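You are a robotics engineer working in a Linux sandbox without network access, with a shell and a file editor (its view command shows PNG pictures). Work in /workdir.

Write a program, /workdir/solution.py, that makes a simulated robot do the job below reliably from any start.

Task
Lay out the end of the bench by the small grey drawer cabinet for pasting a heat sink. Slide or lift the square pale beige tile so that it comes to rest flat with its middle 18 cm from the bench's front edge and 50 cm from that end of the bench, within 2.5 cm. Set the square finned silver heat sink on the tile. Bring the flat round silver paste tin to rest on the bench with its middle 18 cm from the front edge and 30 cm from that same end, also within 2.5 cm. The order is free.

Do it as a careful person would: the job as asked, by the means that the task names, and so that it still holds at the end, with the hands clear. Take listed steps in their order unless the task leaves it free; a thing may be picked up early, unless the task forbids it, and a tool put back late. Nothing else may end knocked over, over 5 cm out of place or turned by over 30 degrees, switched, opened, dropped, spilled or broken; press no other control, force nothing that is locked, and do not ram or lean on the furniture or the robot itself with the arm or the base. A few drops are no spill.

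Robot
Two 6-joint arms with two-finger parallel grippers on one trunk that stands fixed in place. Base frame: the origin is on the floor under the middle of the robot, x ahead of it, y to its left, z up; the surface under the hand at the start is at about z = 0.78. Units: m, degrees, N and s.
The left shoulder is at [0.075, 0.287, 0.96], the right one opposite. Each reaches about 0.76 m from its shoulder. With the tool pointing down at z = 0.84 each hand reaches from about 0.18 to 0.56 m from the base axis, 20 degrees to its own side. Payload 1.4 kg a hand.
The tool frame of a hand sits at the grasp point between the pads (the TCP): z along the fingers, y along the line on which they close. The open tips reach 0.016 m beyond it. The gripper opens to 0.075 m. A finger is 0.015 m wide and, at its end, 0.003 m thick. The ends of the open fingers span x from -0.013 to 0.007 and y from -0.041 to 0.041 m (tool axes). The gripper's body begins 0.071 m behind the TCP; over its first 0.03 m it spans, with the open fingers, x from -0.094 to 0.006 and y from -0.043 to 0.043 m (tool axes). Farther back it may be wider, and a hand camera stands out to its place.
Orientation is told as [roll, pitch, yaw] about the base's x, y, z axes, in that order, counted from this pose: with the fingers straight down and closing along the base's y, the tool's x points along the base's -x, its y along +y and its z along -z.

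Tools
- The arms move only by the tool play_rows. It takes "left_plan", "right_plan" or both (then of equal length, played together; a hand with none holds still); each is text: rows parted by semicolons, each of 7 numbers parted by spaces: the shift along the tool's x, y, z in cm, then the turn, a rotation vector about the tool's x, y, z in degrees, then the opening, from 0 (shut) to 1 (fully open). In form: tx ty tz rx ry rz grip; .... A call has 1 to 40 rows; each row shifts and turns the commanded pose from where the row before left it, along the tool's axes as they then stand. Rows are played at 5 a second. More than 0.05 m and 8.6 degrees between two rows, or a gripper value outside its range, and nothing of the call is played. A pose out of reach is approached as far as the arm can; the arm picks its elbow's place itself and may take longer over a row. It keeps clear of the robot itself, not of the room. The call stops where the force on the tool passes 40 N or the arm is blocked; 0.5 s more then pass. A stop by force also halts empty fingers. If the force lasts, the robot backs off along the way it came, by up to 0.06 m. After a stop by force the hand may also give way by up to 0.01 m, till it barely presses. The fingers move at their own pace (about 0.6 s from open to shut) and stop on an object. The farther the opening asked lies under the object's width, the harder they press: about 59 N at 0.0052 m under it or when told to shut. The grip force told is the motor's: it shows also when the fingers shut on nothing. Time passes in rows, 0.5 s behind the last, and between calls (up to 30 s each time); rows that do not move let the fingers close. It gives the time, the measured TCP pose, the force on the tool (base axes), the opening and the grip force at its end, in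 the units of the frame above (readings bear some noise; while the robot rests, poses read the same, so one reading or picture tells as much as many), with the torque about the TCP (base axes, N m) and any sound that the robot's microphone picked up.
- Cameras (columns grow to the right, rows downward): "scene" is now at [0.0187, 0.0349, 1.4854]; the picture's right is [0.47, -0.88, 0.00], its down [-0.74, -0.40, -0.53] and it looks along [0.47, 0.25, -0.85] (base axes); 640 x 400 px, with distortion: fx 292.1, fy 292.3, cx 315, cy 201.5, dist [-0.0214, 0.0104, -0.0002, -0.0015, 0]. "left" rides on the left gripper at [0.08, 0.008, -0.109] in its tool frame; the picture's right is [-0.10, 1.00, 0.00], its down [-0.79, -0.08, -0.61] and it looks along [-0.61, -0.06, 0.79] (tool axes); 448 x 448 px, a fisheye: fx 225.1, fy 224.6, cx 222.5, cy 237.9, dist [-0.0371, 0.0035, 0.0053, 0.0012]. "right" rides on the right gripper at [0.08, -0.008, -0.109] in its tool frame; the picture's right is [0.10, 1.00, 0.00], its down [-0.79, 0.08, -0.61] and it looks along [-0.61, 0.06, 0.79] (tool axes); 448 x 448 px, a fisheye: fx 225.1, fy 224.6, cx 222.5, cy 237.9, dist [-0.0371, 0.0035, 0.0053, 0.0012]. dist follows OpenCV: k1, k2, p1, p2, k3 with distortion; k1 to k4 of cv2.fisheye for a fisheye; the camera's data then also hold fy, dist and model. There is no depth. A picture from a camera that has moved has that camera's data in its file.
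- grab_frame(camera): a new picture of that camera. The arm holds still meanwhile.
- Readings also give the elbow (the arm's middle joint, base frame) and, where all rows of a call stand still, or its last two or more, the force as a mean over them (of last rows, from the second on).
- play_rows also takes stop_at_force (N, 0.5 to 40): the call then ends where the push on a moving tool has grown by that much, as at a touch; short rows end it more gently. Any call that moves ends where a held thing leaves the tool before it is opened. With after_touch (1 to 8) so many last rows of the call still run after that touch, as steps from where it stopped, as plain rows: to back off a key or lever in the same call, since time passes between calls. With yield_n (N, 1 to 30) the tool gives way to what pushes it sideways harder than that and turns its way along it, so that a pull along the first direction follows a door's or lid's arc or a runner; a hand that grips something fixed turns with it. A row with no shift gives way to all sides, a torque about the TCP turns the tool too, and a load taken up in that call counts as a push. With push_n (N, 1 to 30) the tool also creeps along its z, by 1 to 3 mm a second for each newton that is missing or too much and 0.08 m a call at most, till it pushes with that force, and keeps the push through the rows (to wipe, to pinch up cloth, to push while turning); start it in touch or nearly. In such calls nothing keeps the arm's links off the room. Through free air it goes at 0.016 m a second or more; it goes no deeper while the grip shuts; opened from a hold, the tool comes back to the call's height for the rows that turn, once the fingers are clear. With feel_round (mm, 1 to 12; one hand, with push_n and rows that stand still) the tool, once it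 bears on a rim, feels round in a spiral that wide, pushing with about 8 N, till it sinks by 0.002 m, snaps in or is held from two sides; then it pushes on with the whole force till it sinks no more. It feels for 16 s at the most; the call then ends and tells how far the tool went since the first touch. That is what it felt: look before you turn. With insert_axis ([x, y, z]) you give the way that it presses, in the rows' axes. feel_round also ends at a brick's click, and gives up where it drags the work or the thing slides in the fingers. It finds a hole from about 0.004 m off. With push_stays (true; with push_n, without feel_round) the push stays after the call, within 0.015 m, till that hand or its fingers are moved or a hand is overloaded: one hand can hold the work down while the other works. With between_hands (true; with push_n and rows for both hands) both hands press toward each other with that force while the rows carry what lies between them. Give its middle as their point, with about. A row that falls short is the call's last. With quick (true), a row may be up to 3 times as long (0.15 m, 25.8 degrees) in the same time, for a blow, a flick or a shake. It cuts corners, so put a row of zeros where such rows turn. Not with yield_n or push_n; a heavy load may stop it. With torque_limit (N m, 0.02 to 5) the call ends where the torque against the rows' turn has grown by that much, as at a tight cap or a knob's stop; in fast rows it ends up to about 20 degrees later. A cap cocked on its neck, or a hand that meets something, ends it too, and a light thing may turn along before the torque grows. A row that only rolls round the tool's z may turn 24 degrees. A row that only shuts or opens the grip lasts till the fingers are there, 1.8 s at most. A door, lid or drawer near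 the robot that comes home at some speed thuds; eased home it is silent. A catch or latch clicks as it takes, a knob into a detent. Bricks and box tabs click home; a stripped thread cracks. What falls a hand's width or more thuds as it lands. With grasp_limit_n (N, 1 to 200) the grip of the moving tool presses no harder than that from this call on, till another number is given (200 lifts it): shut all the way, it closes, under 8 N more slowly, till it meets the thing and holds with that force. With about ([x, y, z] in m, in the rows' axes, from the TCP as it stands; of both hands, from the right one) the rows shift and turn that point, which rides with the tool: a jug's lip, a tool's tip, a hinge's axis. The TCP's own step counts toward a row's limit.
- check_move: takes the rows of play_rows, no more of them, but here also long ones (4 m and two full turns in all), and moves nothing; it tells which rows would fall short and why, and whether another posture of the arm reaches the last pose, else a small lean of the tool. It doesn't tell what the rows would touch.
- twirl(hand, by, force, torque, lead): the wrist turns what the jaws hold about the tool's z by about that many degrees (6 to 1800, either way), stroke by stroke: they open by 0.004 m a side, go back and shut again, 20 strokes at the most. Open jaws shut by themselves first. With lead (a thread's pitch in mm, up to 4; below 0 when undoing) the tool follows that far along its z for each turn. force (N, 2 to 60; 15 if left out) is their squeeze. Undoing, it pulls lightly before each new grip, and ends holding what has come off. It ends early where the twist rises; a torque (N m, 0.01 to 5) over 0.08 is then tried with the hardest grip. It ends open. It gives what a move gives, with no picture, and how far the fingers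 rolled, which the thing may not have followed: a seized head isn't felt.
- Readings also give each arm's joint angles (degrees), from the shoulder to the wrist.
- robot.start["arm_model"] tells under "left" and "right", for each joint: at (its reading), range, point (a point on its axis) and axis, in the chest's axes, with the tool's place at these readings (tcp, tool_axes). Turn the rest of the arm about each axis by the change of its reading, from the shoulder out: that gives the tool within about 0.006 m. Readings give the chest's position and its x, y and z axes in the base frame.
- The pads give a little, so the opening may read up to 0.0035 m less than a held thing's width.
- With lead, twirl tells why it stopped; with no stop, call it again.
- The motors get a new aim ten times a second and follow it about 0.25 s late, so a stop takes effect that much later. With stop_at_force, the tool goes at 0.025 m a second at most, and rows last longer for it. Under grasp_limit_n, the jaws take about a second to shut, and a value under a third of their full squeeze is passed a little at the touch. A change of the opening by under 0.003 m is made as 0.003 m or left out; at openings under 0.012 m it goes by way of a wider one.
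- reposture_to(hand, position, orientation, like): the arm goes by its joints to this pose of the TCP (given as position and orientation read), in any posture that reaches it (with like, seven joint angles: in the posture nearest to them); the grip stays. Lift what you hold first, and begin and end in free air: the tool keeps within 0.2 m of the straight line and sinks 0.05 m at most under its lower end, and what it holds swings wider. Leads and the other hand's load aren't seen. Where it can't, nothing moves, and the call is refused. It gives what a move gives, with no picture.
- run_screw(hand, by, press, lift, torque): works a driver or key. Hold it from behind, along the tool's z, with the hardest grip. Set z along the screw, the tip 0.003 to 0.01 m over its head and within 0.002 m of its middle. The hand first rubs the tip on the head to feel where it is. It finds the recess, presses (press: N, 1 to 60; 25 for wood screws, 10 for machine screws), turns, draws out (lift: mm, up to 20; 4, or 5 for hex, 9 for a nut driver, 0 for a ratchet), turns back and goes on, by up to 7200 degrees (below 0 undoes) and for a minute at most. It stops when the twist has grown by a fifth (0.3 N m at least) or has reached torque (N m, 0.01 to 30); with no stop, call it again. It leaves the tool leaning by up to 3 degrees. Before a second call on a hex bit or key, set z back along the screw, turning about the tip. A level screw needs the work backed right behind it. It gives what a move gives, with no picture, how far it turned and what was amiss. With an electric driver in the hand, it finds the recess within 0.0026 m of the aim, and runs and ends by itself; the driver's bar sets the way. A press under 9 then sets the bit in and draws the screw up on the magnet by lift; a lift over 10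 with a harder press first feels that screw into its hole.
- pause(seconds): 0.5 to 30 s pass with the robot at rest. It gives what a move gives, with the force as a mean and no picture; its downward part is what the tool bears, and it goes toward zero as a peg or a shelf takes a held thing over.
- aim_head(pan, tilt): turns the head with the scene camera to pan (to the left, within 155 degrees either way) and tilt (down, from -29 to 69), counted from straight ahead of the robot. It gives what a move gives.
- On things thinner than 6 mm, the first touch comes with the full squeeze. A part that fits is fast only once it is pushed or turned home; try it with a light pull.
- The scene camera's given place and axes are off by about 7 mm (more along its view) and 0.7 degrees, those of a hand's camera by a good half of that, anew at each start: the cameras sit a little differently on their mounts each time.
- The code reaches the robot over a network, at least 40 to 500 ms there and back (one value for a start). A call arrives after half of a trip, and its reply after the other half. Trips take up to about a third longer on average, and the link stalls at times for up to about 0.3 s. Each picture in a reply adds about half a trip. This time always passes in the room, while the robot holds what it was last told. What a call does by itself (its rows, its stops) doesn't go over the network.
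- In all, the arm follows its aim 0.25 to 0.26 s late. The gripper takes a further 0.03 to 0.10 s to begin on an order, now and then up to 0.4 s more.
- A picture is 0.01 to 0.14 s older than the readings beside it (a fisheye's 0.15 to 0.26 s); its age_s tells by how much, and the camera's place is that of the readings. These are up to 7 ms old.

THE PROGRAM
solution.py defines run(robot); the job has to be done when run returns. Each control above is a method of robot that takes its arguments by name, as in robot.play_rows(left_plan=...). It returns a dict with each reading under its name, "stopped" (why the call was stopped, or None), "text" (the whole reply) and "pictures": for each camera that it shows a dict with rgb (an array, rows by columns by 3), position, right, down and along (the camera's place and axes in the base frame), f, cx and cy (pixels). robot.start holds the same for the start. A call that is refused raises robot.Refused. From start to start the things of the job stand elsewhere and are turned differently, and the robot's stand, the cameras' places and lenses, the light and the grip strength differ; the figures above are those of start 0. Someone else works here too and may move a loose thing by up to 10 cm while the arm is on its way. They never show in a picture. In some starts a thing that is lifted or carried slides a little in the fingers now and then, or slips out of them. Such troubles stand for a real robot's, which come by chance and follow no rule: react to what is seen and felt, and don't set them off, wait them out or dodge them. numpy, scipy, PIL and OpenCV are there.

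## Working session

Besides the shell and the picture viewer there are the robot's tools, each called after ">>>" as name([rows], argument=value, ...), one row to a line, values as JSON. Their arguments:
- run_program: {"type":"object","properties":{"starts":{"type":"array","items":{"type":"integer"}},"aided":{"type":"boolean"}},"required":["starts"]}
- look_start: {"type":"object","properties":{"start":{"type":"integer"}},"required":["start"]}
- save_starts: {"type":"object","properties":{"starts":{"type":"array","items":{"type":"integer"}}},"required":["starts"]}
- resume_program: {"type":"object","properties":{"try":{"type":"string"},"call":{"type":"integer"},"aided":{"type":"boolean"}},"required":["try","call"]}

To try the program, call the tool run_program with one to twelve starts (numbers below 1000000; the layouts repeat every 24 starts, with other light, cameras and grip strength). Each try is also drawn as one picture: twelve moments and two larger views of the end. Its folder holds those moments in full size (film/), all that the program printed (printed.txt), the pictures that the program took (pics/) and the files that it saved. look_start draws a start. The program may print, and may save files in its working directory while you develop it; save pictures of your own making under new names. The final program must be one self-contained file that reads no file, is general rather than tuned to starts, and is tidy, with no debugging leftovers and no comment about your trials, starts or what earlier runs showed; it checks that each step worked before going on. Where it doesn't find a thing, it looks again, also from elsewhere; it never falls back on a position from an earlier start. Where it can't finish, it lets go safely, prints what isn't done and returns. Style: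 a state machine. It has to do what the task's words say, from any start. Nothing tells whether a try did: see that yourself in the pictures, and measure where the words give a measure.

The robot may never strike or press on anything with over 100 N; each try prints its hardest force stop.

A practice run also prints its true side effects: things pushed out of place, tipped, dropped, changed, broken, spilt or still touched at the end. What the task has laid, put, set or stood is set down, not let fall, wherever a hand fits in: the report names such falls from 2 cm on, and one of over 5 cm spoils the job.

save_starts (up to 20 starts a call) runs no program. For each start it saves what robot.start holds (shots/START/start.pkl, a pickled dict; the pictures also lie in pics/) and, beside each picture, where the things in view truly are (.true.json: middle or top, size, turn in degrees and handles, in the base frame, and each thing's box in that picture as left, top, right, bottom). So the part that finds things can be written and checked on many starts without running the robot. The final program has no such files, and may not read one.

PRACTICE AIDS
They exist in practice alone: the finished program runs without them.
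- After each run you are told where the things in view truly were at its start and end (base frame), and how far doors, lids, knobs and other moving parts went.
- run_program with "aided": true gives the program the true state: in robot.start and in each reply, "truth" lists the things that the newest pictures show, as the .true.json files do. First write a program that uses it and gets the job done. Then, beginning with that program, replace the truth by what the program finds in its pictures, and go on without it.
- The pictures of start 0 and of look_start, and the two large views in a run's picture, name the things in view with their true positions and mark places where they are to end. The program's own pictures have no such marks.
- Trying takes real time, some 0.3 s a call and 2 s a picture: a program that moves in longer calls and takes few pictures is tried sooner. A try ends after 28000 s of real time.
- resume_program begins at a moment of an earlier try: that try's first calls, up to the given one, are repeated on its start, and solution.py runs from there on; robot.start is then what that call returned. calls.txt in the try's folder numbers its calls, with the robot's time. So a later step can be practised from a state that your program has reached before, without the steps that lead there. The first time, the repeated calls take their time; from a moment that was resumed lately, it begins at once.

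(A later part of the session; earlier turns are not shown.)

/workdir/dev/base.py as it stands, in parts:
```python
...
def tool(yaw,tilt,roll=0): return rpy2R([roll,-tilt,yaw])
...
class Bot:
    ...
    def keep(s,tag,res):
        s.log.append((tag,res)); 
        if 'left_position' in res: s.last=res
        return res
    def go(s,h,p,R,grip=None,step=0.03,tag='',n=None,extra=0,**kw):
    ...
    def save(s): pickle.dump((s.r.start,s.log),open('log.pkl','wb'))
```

```bash
cd /workdir; cut -c1-170 runs/005_start0/printed.txt | grep -v 'TRUTH.*sink' | sed -e 's/ op .*//' | head -75 | grep -v "TRUTH drag tin \[0.622" | awk '!/TRUTH/ || !seen[$3$4$5]++'
```

```text
parkL left t 2.7 cmd [0.25 0.38 1.  ] err mm [-3.4 -0.9 -0.1] rot [-0.   0.6  0.2] F [-2.5, -2.1, -2.0]
parkR right t 5.5 cmd [ 0.25 -0.4   1.  ] err mm [-3.3  0.9  1. ] rot [-0.3  0.4 -0.1] F [-2.7, 1.8, -1.0]
   TRUTH  tile [0.49, -0.008, 0.784] -57.0 0
   TRUTH  tin [0.622, 0.111, 0.789] 130.0 0
above right t 11.5 cmd [ 0.4857 -0.0105  0.8633] err mm [-1.9 -3.   2.7] rot [ 0.1  0.3 -0.4] F [-9.3, -6.7, -1.4]
near right t 12.8 cmd [ 0.4857 -0.0105  0.8153] err mm [2.8 0.3 7.6] rot [ 0.6 -0.6 -0.4] F [1.7, 1.5, 2.1]
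dz 0.008 right t 14.6 cmd [ 0.4857 -0.0105  0.8113] err mm [2.2 0.3 7.4] rot [ 0.6 -0.5 -0.3] F [-1.7, -1.4, 1.6]
dz 0.004 right t 16.0 cmd [ 0.4857 -0.0105  0.8073] err mm [2.2 0.5 6.9] rot [ 0.6 -0.5 -0.3] F [1.3, 0.6, 1.4]
dz 0.000 right t 17.4 cmd [ 0.4857 -0.0105  0.8033] err mm [2.5 1.  8.4] rot [ 0.6 -0.6 -0.3] F [-0.4, -0.5, 0.3]
dz -0.004 right t 18.8 cmd [ 0.4857 -0.0105  0.7993] err mm [2.4 1.2 7.6] rot [ 0.6 -0.6 -0.3] F [0.5, 1.0, 2.3]
dz -0.008 right t 20.2 cmd [ 0.4857 -0.0105  0.7953] err mm [2.1 1.2 7.3] rot [ 0.6 -0.5 -0.3] F [1.2, 0.5, 2.0]
dz -0.012 right t 21.6 cmd [ 0.4857 -0.0105  0.7913] err mm [2.  1.2 7.6] rot [ 0.6 -0.6 -0.3] F [0.7, -0.5, 2.0]
   TRUTH pressed tile [0.432, 0.069, 0.784] -59.0 0
   TRUTH pressed tin [0.622, 0.111, 0.789] 130.0 0
drag right t 24.3 cmd [ 0.4807 -0.056   0.7913] err mm [ 9.4 16.4  7.3] rot [ 2.9 -2.2  0.6] F [4.2, 4.3, 0.1]
   want [ 0.485  -0.0535]
drag right t 27.0 cmd [ 0.4757 -0.1015  0.7913] err mm [10.3 14.8  6.4] rot [ 2.6 -2.3  0.6] F [4.8, 4.7, -0.1]
   want [ 0.48  -0.099]
drag right t 30.6 cmd [ 0.4657 -0.1925  0.7913] err mm [10.7 10.6  5.1] rot [ 1.9 -2.2  0.7] F [3.4, 2.4, 0.5]
   want [ 0.47 -0.19]
up right t 33.0 cmd [ 0.4657 -0.1925  0.8533] err mm [-3.1  1.5 -5.7] rot [ 0.4  0.7 -0. ] F [0.1, 0.5, -2.3]
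parkR right t 36.6 cmd [ 0.25 -0.4   1.  ] err mm [-0.3  0.8 -3.5] rot [ 0.2  0.2 -0.3] F [2.6, -0.2, 0.3]
   TRUTH  tile [0.432, 0.069, 0.784] -59.0 0
pre left t 40.3 cmd [0.4  0.08 0.92] err mm [-3.8  3.2 -1. ] rot [ 0.2  0.7 -0.3] F [-4.8, 4.7, -1.9]
above left t 42.7 cmd [0.6139 0.1076 0.8715] err mm [-0.2 -1.9  4.6] rot [-0.4 -0.2  0. ] F [-13.1, 7.9, -1.3]
near left t 43.9 cmd [0.6139 0.1076 0.8235] err mm [ 1.5 -2.6  8.9] rot [-0.6 -0.8 -0.1] F [5.3, -2.1, 1.5]
dz 0.008 left t 45.7 cmd [0.6139 0.1076 0.8195] err mm [ 1.6 -2.9 10.5] rot [-0.6 -0.8 -0.1] F [-0.1, -0.2, 1.9]
dz 0.004 left t 47.1 cmd [0.6139 0.1076 0.8155] err mm [ 1.3 -2.6  8.4] rot [-0.6 -0.6 -0.1] F [-0.6, -0.2, 1.1]
dz 0.000 left t 48.5 cmd [0.6139 0.1076 0.8115] err mm [ 1.7 -2.9  9.8] rot [-0.6 -0.7 -0.1] F [-0.3, -1.2, 1.5]
dz -0.004 left t 50.0 cmd [0.6139 0.1076 0.8075] err mm [ 1.1 -2.5  8.8] rot [-0.6 -0.6 -0.2] F [-0.7, 0.5, 1.3]
dz -0.008 left t 51.4 cmd [0.6139 0.1076 0.8035] err mm [ 1.7 -2.6  9.7] rot [-0.6 -0.7 -0.1] F [-0.2, -0.8, 2.2]
dz -0.012 left t 52.8 cmd [0.6139 0.1076 0.7995] err mm [ 2.5 -2.5 13.1] rot [-0.7 -1.  -0.1] F [-0.2, -0.2, 3.2]
drag left t 55.4 cmd [0.5759 0.0824 0.7995] err mm [8.3 2.2 6.9] rot [ 0.1 -1.8  0.1] F [2.5, -0.8, 1.0]
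   want [0.584   0.08575]
   TRUTH drag tin [0.617, 0.108, 0.789] 128.0 0
drag left t 58.1 cmd [0.5379 0.0571 0.7995] err mm [ 3.   1.4 -3.6] rot [ 0.3 -0.1 -0.1] F [4.8, -2.8, -1.7]
   want [0.546  0.0605]
drag left t 61.7 cmd [0.4619 0.0066 0.7995] err mm [ 1.8  0.4 -3.5] rot [ 0.2 -0.1 -0.2] F [3.3, -3.0, -1.8]
   want [0.47 0.01]
up left t 64.0 cmd [0.4619 0.0066 0.8615] err mm [-1.9  2.9 -8.2] rot [ 1.   0.8 -0.2] F [-0.2, 2.1, -2.7]
   TRUTH  tin [0.617, 0.108, 0.789] 128.0 0
above left t 67.2 cmd [0.5188 0.1937 0.8768] err mm [-1.9  0.6 -3.7] rot [0.3 0.8 0.1] F [-1.1, 0.4, -1.1]
near left t 68.4 cmd [0.5188 0.1937 0.8288] err mm [1.6 1.6 7.3] rot [ 0.  -0.5  0.3] F [4.8, -2.3, 1.5]
dz 0.008 left t 70.3 cmd [0.5188 0.1937 0.8248] err mm [1.3 0.9 7.6] rot [ 0.  -0.5  0.2] F [0.0, 0.0, 2.9]
dz 0.004 left t 71.7 cmd [0.5188 0.1937 0.8208] err mm [0.9 0.6 5.9] rot [ 0.  -0.4  0.2] F [-1.6, 0.3, 2.2]
dz 0.000 left t 73.1 cmd [0.5188 0.1937 0.8168] err mm [1.7 0.1 6.9] rot [ 0.  -0.5  0.2] F [0.0, -0.5, 1.9]
dz -0.004 left t 74.5 cmd [0.5188 0.1937 0.8128] err mm [1.3 0.4 6.7] rot [ 0.  -0.5  0.2] F [-0.7, -1.0, 2.0]
dz -0.008 left t 75.9 cmd [0.5188 0.1937 0.8088] err mm [2.8 0.1 8. ] rot [-0.1 -0.8  0.1] F [0.6, -0.4, 2.3]
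dz -0.012 left t 77.3 cmd [0.5188 0.1937 0.8048] err mm [ 4.  -0.5 11.8] rot [-0.2 -1.2  0.1] F [-0.7, 0.6, 3.8]
drag left t 79.5 cmd [0.492  0.183  0.8048] err mm [15.8  1.4 11.5] rot [ 0.  -3.5  0.4] F [4.1, -0.5, 0.8]
   want [0.50025 0.18225]
drag left t 81.8 cmd [0.4653 0.1722 0.8048] err mm [ 1.1  3.1 -3.3] rot [ 0.5 -0.1 -0.1] F [3.3, -0.3, -2.6]
```

View /workdir/runs/005_start0/film.png

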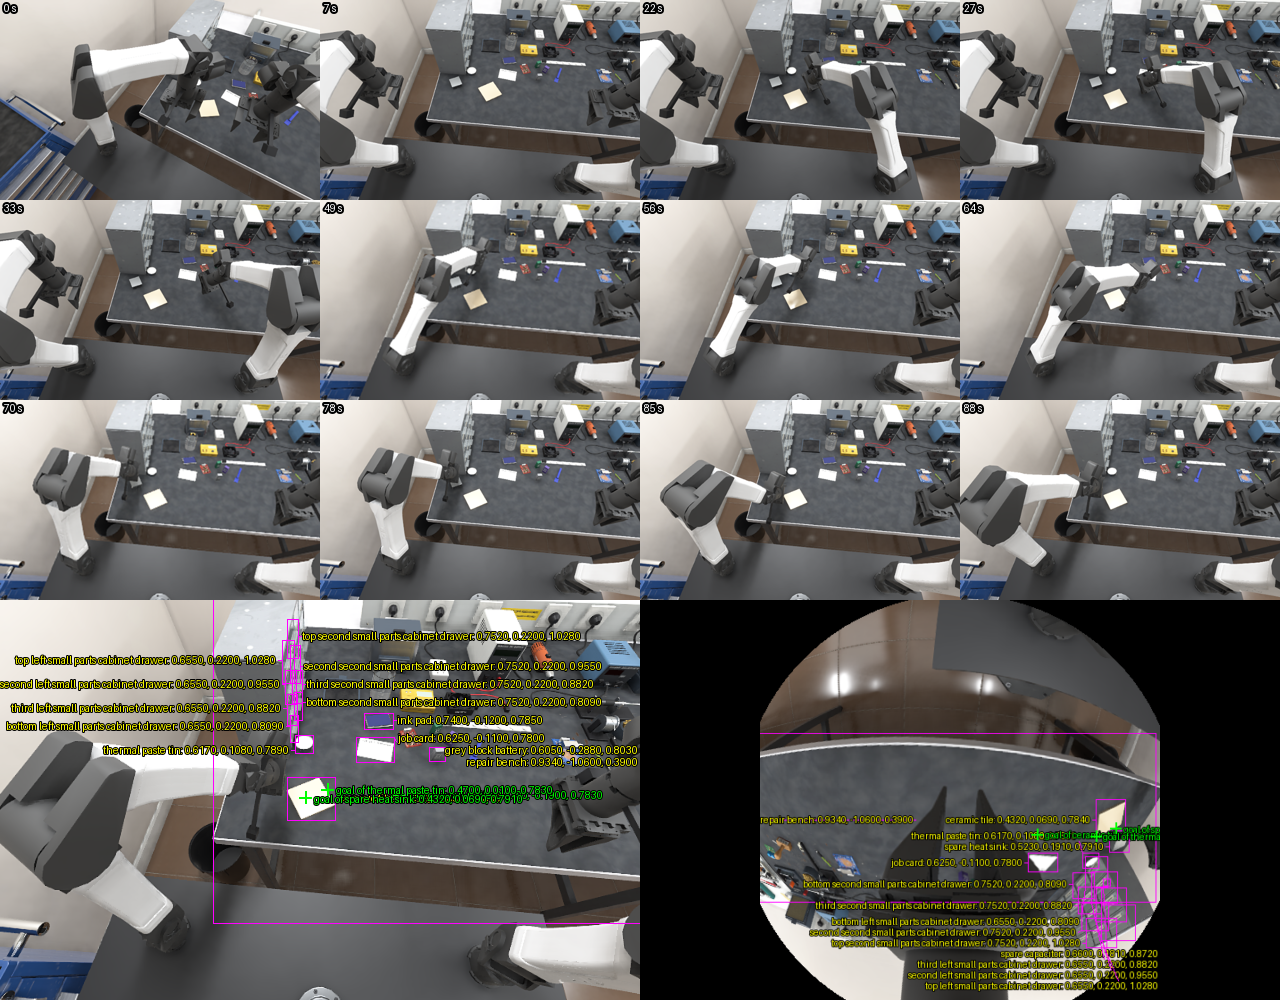

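```bash
cd /workdir; cat > dev/e3.py <<'E'
def run(robot):
    b=Bot(robot)
    N={'tile':'ceramic tile','sink':'spare heat sink','tin':'thermal paste tin'}
    def truth(k,h,tag=''):
        for cam in (h,'scene'):
            r=b.keep(cam,robot.grab_frame(camera=cam))
            T={t['name']:t for t in r['truth']}
            if N[k] in T:
                t=T[N[k]]; print('   TRUTH',tag,k,t['centre'],t['yaw'],t['tilt']); return np.array(t['centre'][:2])
    b.go('left',[0.25,0.38,1.0],tool(0,0),tag='parkL')
    b.go('right',[0.25,-0.40,1.0],tool(0,0),tag='parkR')
    robot.aim_head(pan=5,tilt=60)
    def tip(p,R): return np.array(p)-R@np.array([0.002,0,0.016])
    def drag(h,name,R,top,to,grip,depth):
        c=truth(name,'scene')
        for i in range(2):
            b.go(h,tip([*c,top+0.03],R),R,grip=grip,tag='above')
            c=truth(name,h)
        for dz in (-0.005,-0.015,-depth):
            b.go(h,tip([*c,top+dz],R),R,tag='dz %.3f'%dz,extra=2,step=0.01)
        truth(name,h,'pressed')
        for f in (0.25,0.5,1):
            q=c+(np.array(to)-c)*f
            b.go(h,tip([*q,top-depth],R),R,tag='drag',step=0.01,extra=2)
            print('   want',q); truth(name,h,'drag')
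        b.go(h,tip([*to,top+0.05],R),R,tag='up',step=0.01)
        truth(name,h,'up')
    drag('right','tile',tool(30,25),0.788,[0.47,-0.19],0.3,0.028)
    b.go('right',[0.25,-0.40,1.0],tool(0,0),tag='parkR')
    b.go('left',[0.40,0.08,0.92],tool(-15,38),tag='pre')
    Rt=Rot.from_euler('x',20,degrees=True).as_matrix()@tool(-10,38)
    drag('left','tin',Rt,0.798,[0.47,0.01],0.0,0.028)
    drag('left','sink',tool(-5,38),0.803,[0.42,0.15],0.0,0.028)
    b.save()
E
cat dev/base.py dev/e3.py > solution.py; echo 'print("\n"*1500)' >/dev/null
```

```text
(no output)
```

>>> run_program(starts=[0], aided=true)

```text
start 0: the program ran to its end; ended at 81 s after 56 calls; force stops 0; side effects: none; picture: runs/006_start0/film.png
truly, at the start (base frame, m): ceramic tile middle [0.49, -0.008, 0.784], turned -57.0 degrees; repair bench middle [0.934, -1.06, 0.39], turned 180.0 degrees; spare heat sink middle [0.527, 0.193, 0.791], turned 118.0 degrees; thermal paste tin middle [0.622, 0.111, 0.789], turned 130.0 degrees; job card middle [0.625, -0.11, 0.78], turned -99.0 degrees; grey block battery middle [0.605, -0.288, 0.803], turned -172.0 degrees; top left small parts cabinet drawer middle [0.655, 0.22, 1.028], slid to 0.0 (shut 0.0, open 0.125); second left small parts cabinet drawer middle [0.655, 0.22, 0.955], slid to 0.0 (shut 0.0, open 0.125)
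truly, at the end (base frame, m): ceramic tile middle [0.45, -0.042, 0.784], turned -47.0 degrees; repair bench middle [0.934, -1.06, 0.39], turned 180.0 degrees; spare heat sink middle [0.525, 0.191, 0.791], turned 117.0 degrees; thermal paste tin middle [0.621, 0.109, 0.789], turned 129.0 degrees; spare capacitor middle [0.66, 0.181, 0.872], turned 171.0 degrees; third left small parts cabinet drawer middle [0.655, 0.22, 0.882], slid to 0.0 (shut 0.0, open 0.125); bottom left small parts cabinet drawer middle [0.655, 0.22, 0.809], slid to 0.0 (shut 0.0, open 0.125); second left small parts cabinet drawer middle [0.655, 0.22, 0.955], slid to 0.0 (shut 0.0, open 0.125); top left small parts cabinet drawer middle [0.655, 0.22, 1.028], slid to 0.0 (shut 0.0, open 0.125); third second small parts cabinet drawer middle [0.752, 0.22, 0.882], slid to 0.0 (shut 0.0, open 0.125); job card middle [0.625, -0.11, 0.78], turned -99.0 degrees; bottom second small parts cabinet drawer middle [0.752, 0.22, 0.809], slid to 0.0 (shut 0.0, open 0.125); second second small parts cabinet drawer middle [0.752, 0.22, 0.955], slid to 0.0 (shut 0.0, open 0.125); top second small parts cabinet drawer middle [0.752, 0.22, 1.028], slid to 0.0 (shut 0.0, open 0.125); grey block battery middle [0.605, -0.288, 0.803], turned -172.0 degrees; ink pad middle [0.74, -0.12, 0.785], turned -167.0 degrees
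truly, parts that move: top left small parts cabinet drawer slides from 0 (shut) to 125 (open) mm: 0 at the start, 0 to 0 on the way, 0 at the end; second left small parts cabinet drawer slides from 0 (shut) to 125 (open) mm: 0 at the start, 0 to 0 on the way, 0 at the end; bottom left small parts cabinet drawer slides from 0 (shut) to 125 (open) mm: 0 at the start, 0 to 0 on the way, 0 at the end; third left small parts cabinet drawer slides from 0 (shut) to 125 (open) mm: 0 at the start, 0 to 0 on the way, 0 at the end; bottom second small parts cabinet drawer slides from 0 (shut) to 125 (open) mm: 0 at the start, 0 to 0 on the way, 0 at the end; third second small parts cabinet drawer slides from 0 (shut) to 125 (open) mm: 0 at the start, 0 to 0 on the way, 0 at the end; test key slides from 0 (shut) to 2 (open) mm: -0 at the start, -0 to -0 on the way, -0 at the end; cooling fan rotor turns from 0 (shut) to 360 (open) degrees: -0 at the start, -0 to -0 on the way, -0 at the end
0.0 None []
dz -0.028 left t 47.7 cmd [0.6139 0.1076 0.7835] err mm [ 8.  -4.1 28.2] rot [-0.8 -2.5  0.3] F [-0.2, -0.4, 5.3] op 0.0 None []
   TRUTH pressed tin [0.622, 0.111, 0.789] 130.0 0
drag left t 50.4 cmd [0.5759 0.0824 0.7835] err mm [ 9.3  0.8 15.6] rot [-0.2 -2.2  0.3] F [0.2, 0.5, 2.6] op 0.0 None []
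   want [0.584   0.08575]
   TRUTH drag tin [0.621, 0.109, 0.789] 129.0 0
drag left t 53.1 cmd [0.5379 0.0571 0.7835] err mm [17.9  3.9 11.2] rot [ 0.2 -3.7  1.3] F [6.4, -1.8, -0.5] op 0.0 None []
   want [0.546  0.0605]
   TRUTH drag tin [0.621, 0.109, 0.789] 129.0 0
drag left t 56.7 cmd [0.4619 0.0066 0.7835] err mm [17.1  6.2 11.1] rot [ 0.7 -3.5  1.5] F [5.2, -1.4, 1.6] op 0.0 None []
   want [0.47 0.01]
   TRUTH drag tin [0.621, 0.109, 0.789] 129.0 0
up left t 59.6 cmd [0.4619 0.0066 0.8615] err mm [-1.2  4.8 -9.2] rot [1.4 0.7 0.1] F [0.8, 1.0, -2.9] op 0.0 None []
   TRUTH up tin [0.621, 0.109, 0.789] 129.0 0
   TRUTH  sink [0.527, 0.193, 0.791] 118.0 0
above left t 62.7 cmd [0.5188 0.1937 0.8468] err mm [-1.1 -0.2 -4.4] rot [0.3 0.6 0.3] F [3.6, -1.6, 0.2] op 0.0 None []
   TRUTH  sink [0.527, 0.193, 0.791] 118.0 0
above left t 64.2 cmd [0.5188 0.1937 0.8468] err mm [-0.8  1.3 -4.3] rot [0.3 0.5 0.4] F [4.1, -1.3, -0.9] op 0.0 None []
   TRUTH  sink [0.527, 0.193, 0.791] 118.0 0
dz -0.005 left t 66.6 cmd [0.5188 0.1937 0.8118] err mm [1.4 0.1 6.5] rot [ 0.  -0.7  0.4] F [0.0, 0.0, 2.0] op 0.0 None []
dz -0.015 left t 68.2 cmd [0.5188 0.1937 0.8018] err mm [ 5.5 -0.5 14.6] rot [-0.2 -1.9  0.3] F [0.4, -0.3, 4.4] op 0.0 None []
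dz -0.028 left t 69.8 cmd [0.5188 0.1937 0.7888] err mm [13.6 -2.5 26.5] rot [-0.8 -3.9  0.3] F [-4.4, 1.0, 7.2] op 0.0 None []
   TRUTH pressed sink [0.528, 0.193, 0.791] 118.0 0
drag left t 72.1 cmd [0.492  0.183  0.7888] err mm [28.1 -4.  26.3] rot [-1.  -6.6  0.3] F [3.2, 0.4, 3.3] op 0.0 None []
   want [0.50025 0.18225]
   TRUTH drag sink [0.527, 0.192, 0.791] 118.0 0
drag left t 74.4 cmd [0.4653 0.1722 0.7888] err mm [29.9 -4.7 26.2] rot [-1.7 -7.1  0.3] F [4.0, -0.6, 3.1] op 0.0 None []
   want [0.4735 0.1715]
   TRUTH drag sink [0.524, 0.191, 0.796] 117.0 9
drag left t 77.2 cmd [0.4118 0.1507 0.7888] err mm [8.9 0.1 4.6] rot [-0.4 -1.9  0. ] F [4.6, 0.1, -1.2] op 0.0 None []
   want [0.42 0.15]
   TRUTH drag sink [0.525, 0.191, 0.791] 117.0 0
up left t 80.1 cmd [0.4118 0.1507 0.8668] err mm [-4.3  4.2 -4.9] rot [ 0.6  0.6 -0.1] F [-0.3, 0.9, -2.1] op 0.0 None []
   TRUTH up sink [0.525, 0.191, 0.791] 117.0 0
```

```bash
cd /workdir; cut -c1-170 runs/006_start0/printed.txt | sed -e 's/ op .*//' | head -48
```

```text
parkL left t 2.7 cmd [0.25 0.38 1.  ] err mm [-3.4 -0.9 -0.1] rot [-0.   0.6  0.2] F [-2.5, -2.1, -2.0]
parkR right t 5.5 cmd [ 0.25 -0.4   1.  ] err mm [-3.3  0.9  1. ] rot [-0.3  0.4 -0.1] F [-2.7, 1.8, -1.0]
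   TRUTH  tile [0.49, -0.008, 0.784] -57.0 0
above right t 11.7 cmd [ 0.4857 -0.0105  0.8333] err mm [ 0.1 -2.6  3.4] rot [ 0.2  0.1 -0.4] F [0.4, 0.6, -0.4]
   TRUTH  tile [0.49, -0.008, 0.784] -57.0 0
above right t 13.3 cmd [ 0.4857 -0.0105  0.8333] err mm [-0.5 -1.7  3.2] rot [ 0.2  0.1 -0.3] F [-3.5, -1.9, 0.5]
   TRUTH  tile [0.49, -0.008, 0.784] -57.0 0
dz -0.005 right t 15.7 cmd [ 0.4857 -0.0105  0.7983] err mm [2.2 1.2 8.5] rot [ 0.6 -0.5 -0.3] F [1.8, -0.2, 2.7]
dz -0.015 right t 17.3 cmd [ 0.4857 -0.0105  0.7883] err mm [ 2.3  1.4 17.9] rot [ 0.6 -0.5 -0.3] F [1.0, 1.1, 7.0]
dz -0.028 right t 18.9 cmd [ 0.4857 -0.0105  0.7753] err mm [ 2.4  1.5 30.2] rot [ 0.6 -0.6 -0.3] F [-0.3, -0.2, 9.8]
   TRUTH pressed tile [0.49, -0.008, 0.784] -57.0 0
drag right t 21.6 cmd [ 0.4807 -0.056   0.7753] err mm [10.9 36.1 29.9] rot [ 6.6 -3.6  2.4] F [-2.1, 3.7, 7.1]
   want [ 0.485  -0.0535]
   TRUTH drag tile [0.49, -0.008, 0.784] -57.0 0
drag right t 24.2 cmd [ 0.4757 -0.1015  0.7753] err mm [23.  33.9 27.1] rot [ 6.8 -5.6  1.9] F [4.0, 4.5, 2.9]
   want [ 0.48  -0.099]
   TRUTH drag tile [0.491, -0.012, 0.784] -57.0 0
drag right t 28.0 cmd [ 0.4657 -0.1925  0.7753] err mm [26.4 29.  19.9] rot [ 5.3 -6.   2.5] F [5.2, 5.1, 2.7]
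   want [ 0.47 -0.19]
   TRUTH drag tile [0.491, -0.014, 0.784] -57.0 0
up right t 30.9 cmd [ 0.4657 -0.1925  0.8533] err mm [-3.5  1.5 -6.9] rot [-0.   0.9  0.2] F [-1.7, -0.3, -2.4]
   TRUTH up tile [0.491, -0.014, 0.784] -57.0 0
parkR right t 34.5 cmd [ 0.25 -0.4   1.  ] err mm [ 0.2  1.3 -2.9] rot [ 0.5  0.3 -0.1] F [2.1, 0.3, -1.3]
pre left t 37.7 cmd [0.4  0.08 0.92] err mm [-3.   3.1 -0.3] rot [ 0.4  0.6 -0.2] F [-4.5, 3.0, -0.2]
   TRUTH  tin [0.622, 0.111, 0.789] 130.0 0
above left t 40.6 cmd [0.6139 0.1076 0.8415] err mm [-1.  -2.5  4.8] rot [-0.6 -0.2 -0.1] F [-12.3, 7.0, -0.2]
   TRUTH  tin [0.622, 0.111, 0.789] 130.0 0
above left t 42.1 cmd [0.6139 0.1076 0.8415] err mm [-0.7 -2.   5. ] rot [-0.6 -0.3  0. ] F [-7.1, 3.0, 0.1]
   TRUTH  tin [0.622, 0.111, 0.789] 130.0 0
dz -0.005 left t 44.5 cmd [0.6139 0.1076 0.8065] err mm [ 0.9 -2.6  9. ] rot [-0.6 -0.4  0.1] F [-1.2, -0.3, 1.1]
dz -0.015 left t 46.1 cmd [0.6139 0.1076 0.7965] err mm [ 4.1 -3.6 16. ] rot [-0.8 -1.2  0. ] F [0.6, -0.7, 2.6]
dz -0.028 left t 47.7 cmd [0.6139 0.1076 0.7835] err mm [ 8.  -4.1 28.2] rot [-0.8 -2.5  0.3] F [-0.2, -0.4, 5.3]
   TRUTH pressed tin [0.622, 0.111, 0.789] 130.0 0
drag left t 50.4 cmd [0.5759 0.0824 0.7835] err mm [ 9.3  0.8 15.6] rot [-0.2 -2.2  0.3] F [0.2, 0.5, 2.6]
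   want [0.584   0.08575]
   TRUTH drag tin [0.621, 0.109, 0.789] 129.0 0
drag left t 53.1 cmd [0.5379 0.0571 0.7835] err mm [17.9  3.9 11.2] rot [ 0.2 -3.7  1.3] F [6.4, -1.8, -0.5]
   want [0.546  0.0605]
   TRUTH drag tin [0.621, 0.109, 0.789] 129.0 0
drag left t 56.7 cmd [0.4619 0.0066 0.7835] err mm [17.1  6.2 11.1] rot [ 0.7 -3.5  1.5] F [5.2, -1.4, 1.6]
   want [0.47 0.01]
   TRUTH drag tin [0.621, 0.109, 0.789] 129.0 0
up left t 59.6 cmd [0.4619 0.0066 0.8615] err mm [-1.2  4.8 -9.2] rot [1.4 0.7 0.1] F [0.8, 1.0, -2.9]
   TRUTH up tin [0.621, 0.109, 0.789] 129.0 0
   TRUTH  sink [0.527, 0.193, 0.791] 118.0 0
above left t 62.7 cmd [0.5188 0.1937 0.8468] err mm [-1.1 -0.2 -4.4] rot [0.3 0.6 0.3] F [3.6, -1.6, 0.2]
   TRUTH  sink [0.527, 0.193, 0.791] 118.0 0
above left t 64.2 cmd [0.5188 0.1937 0.8468] err mm [-0.8  1.3 -4.3] rot [0.3 0.5 0.4] F [4.1, -1.3, -0.9]
```

```bash
cd /workdir; cat > dev/e4.py <<'E'
def run(robot):
    import io,contextlib
    b=Bot(robot)
    N={'tile':'ceramic tile','sink':'spare heat sink','tin':'thermal paste tin'}
    known={}
    def shot(cam,tag):
        r=robot.grab_frame(camera=cam); r['state']=b.last; b.log.append((tag,r))
        for t in r['truth']: known[t['name']]=t
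    with contextlib.redirect_stdout(io.StringIO()):
        b.go('left',[0.22,0.38,1.02],tool(0,0),tag='parkL')
        b.go('right',[0.22,-0.40,1.02],tool(0,0),tag='parkR')
        for pan,tilt in ((5,60),(35,60),(-25,60),(5,45),(5,68)):
            b.keep('head',robot.aim_head(pan=pan,tilt=tilt)); shot('scene','scene')
        b.keep('head',robot.aim_head(pan=5,tilt=60))
        for k,h,R in (('sink','left',tool(0,35)),('tin','left',tool(-15,35)),('tile','right',tool(60,20))):
            if k=='tile': b.go('left',[0.22,0.38,1.02],tool(0,0))
            for d in (0.10,0.06):
                c=np.array(known[N[k]]['centre'])
                p=c-R[:,2]*d+[0,0,0.01]
                b.go(h,p,R,extra=2); shot(h,k)
            shot('scene','scene2')
            b.go(h,c-R[:,2]*0.14,R)
    b.save()
E
cat dev/base.py dev/e4.py > solution.py
```

```text
(no output)
```

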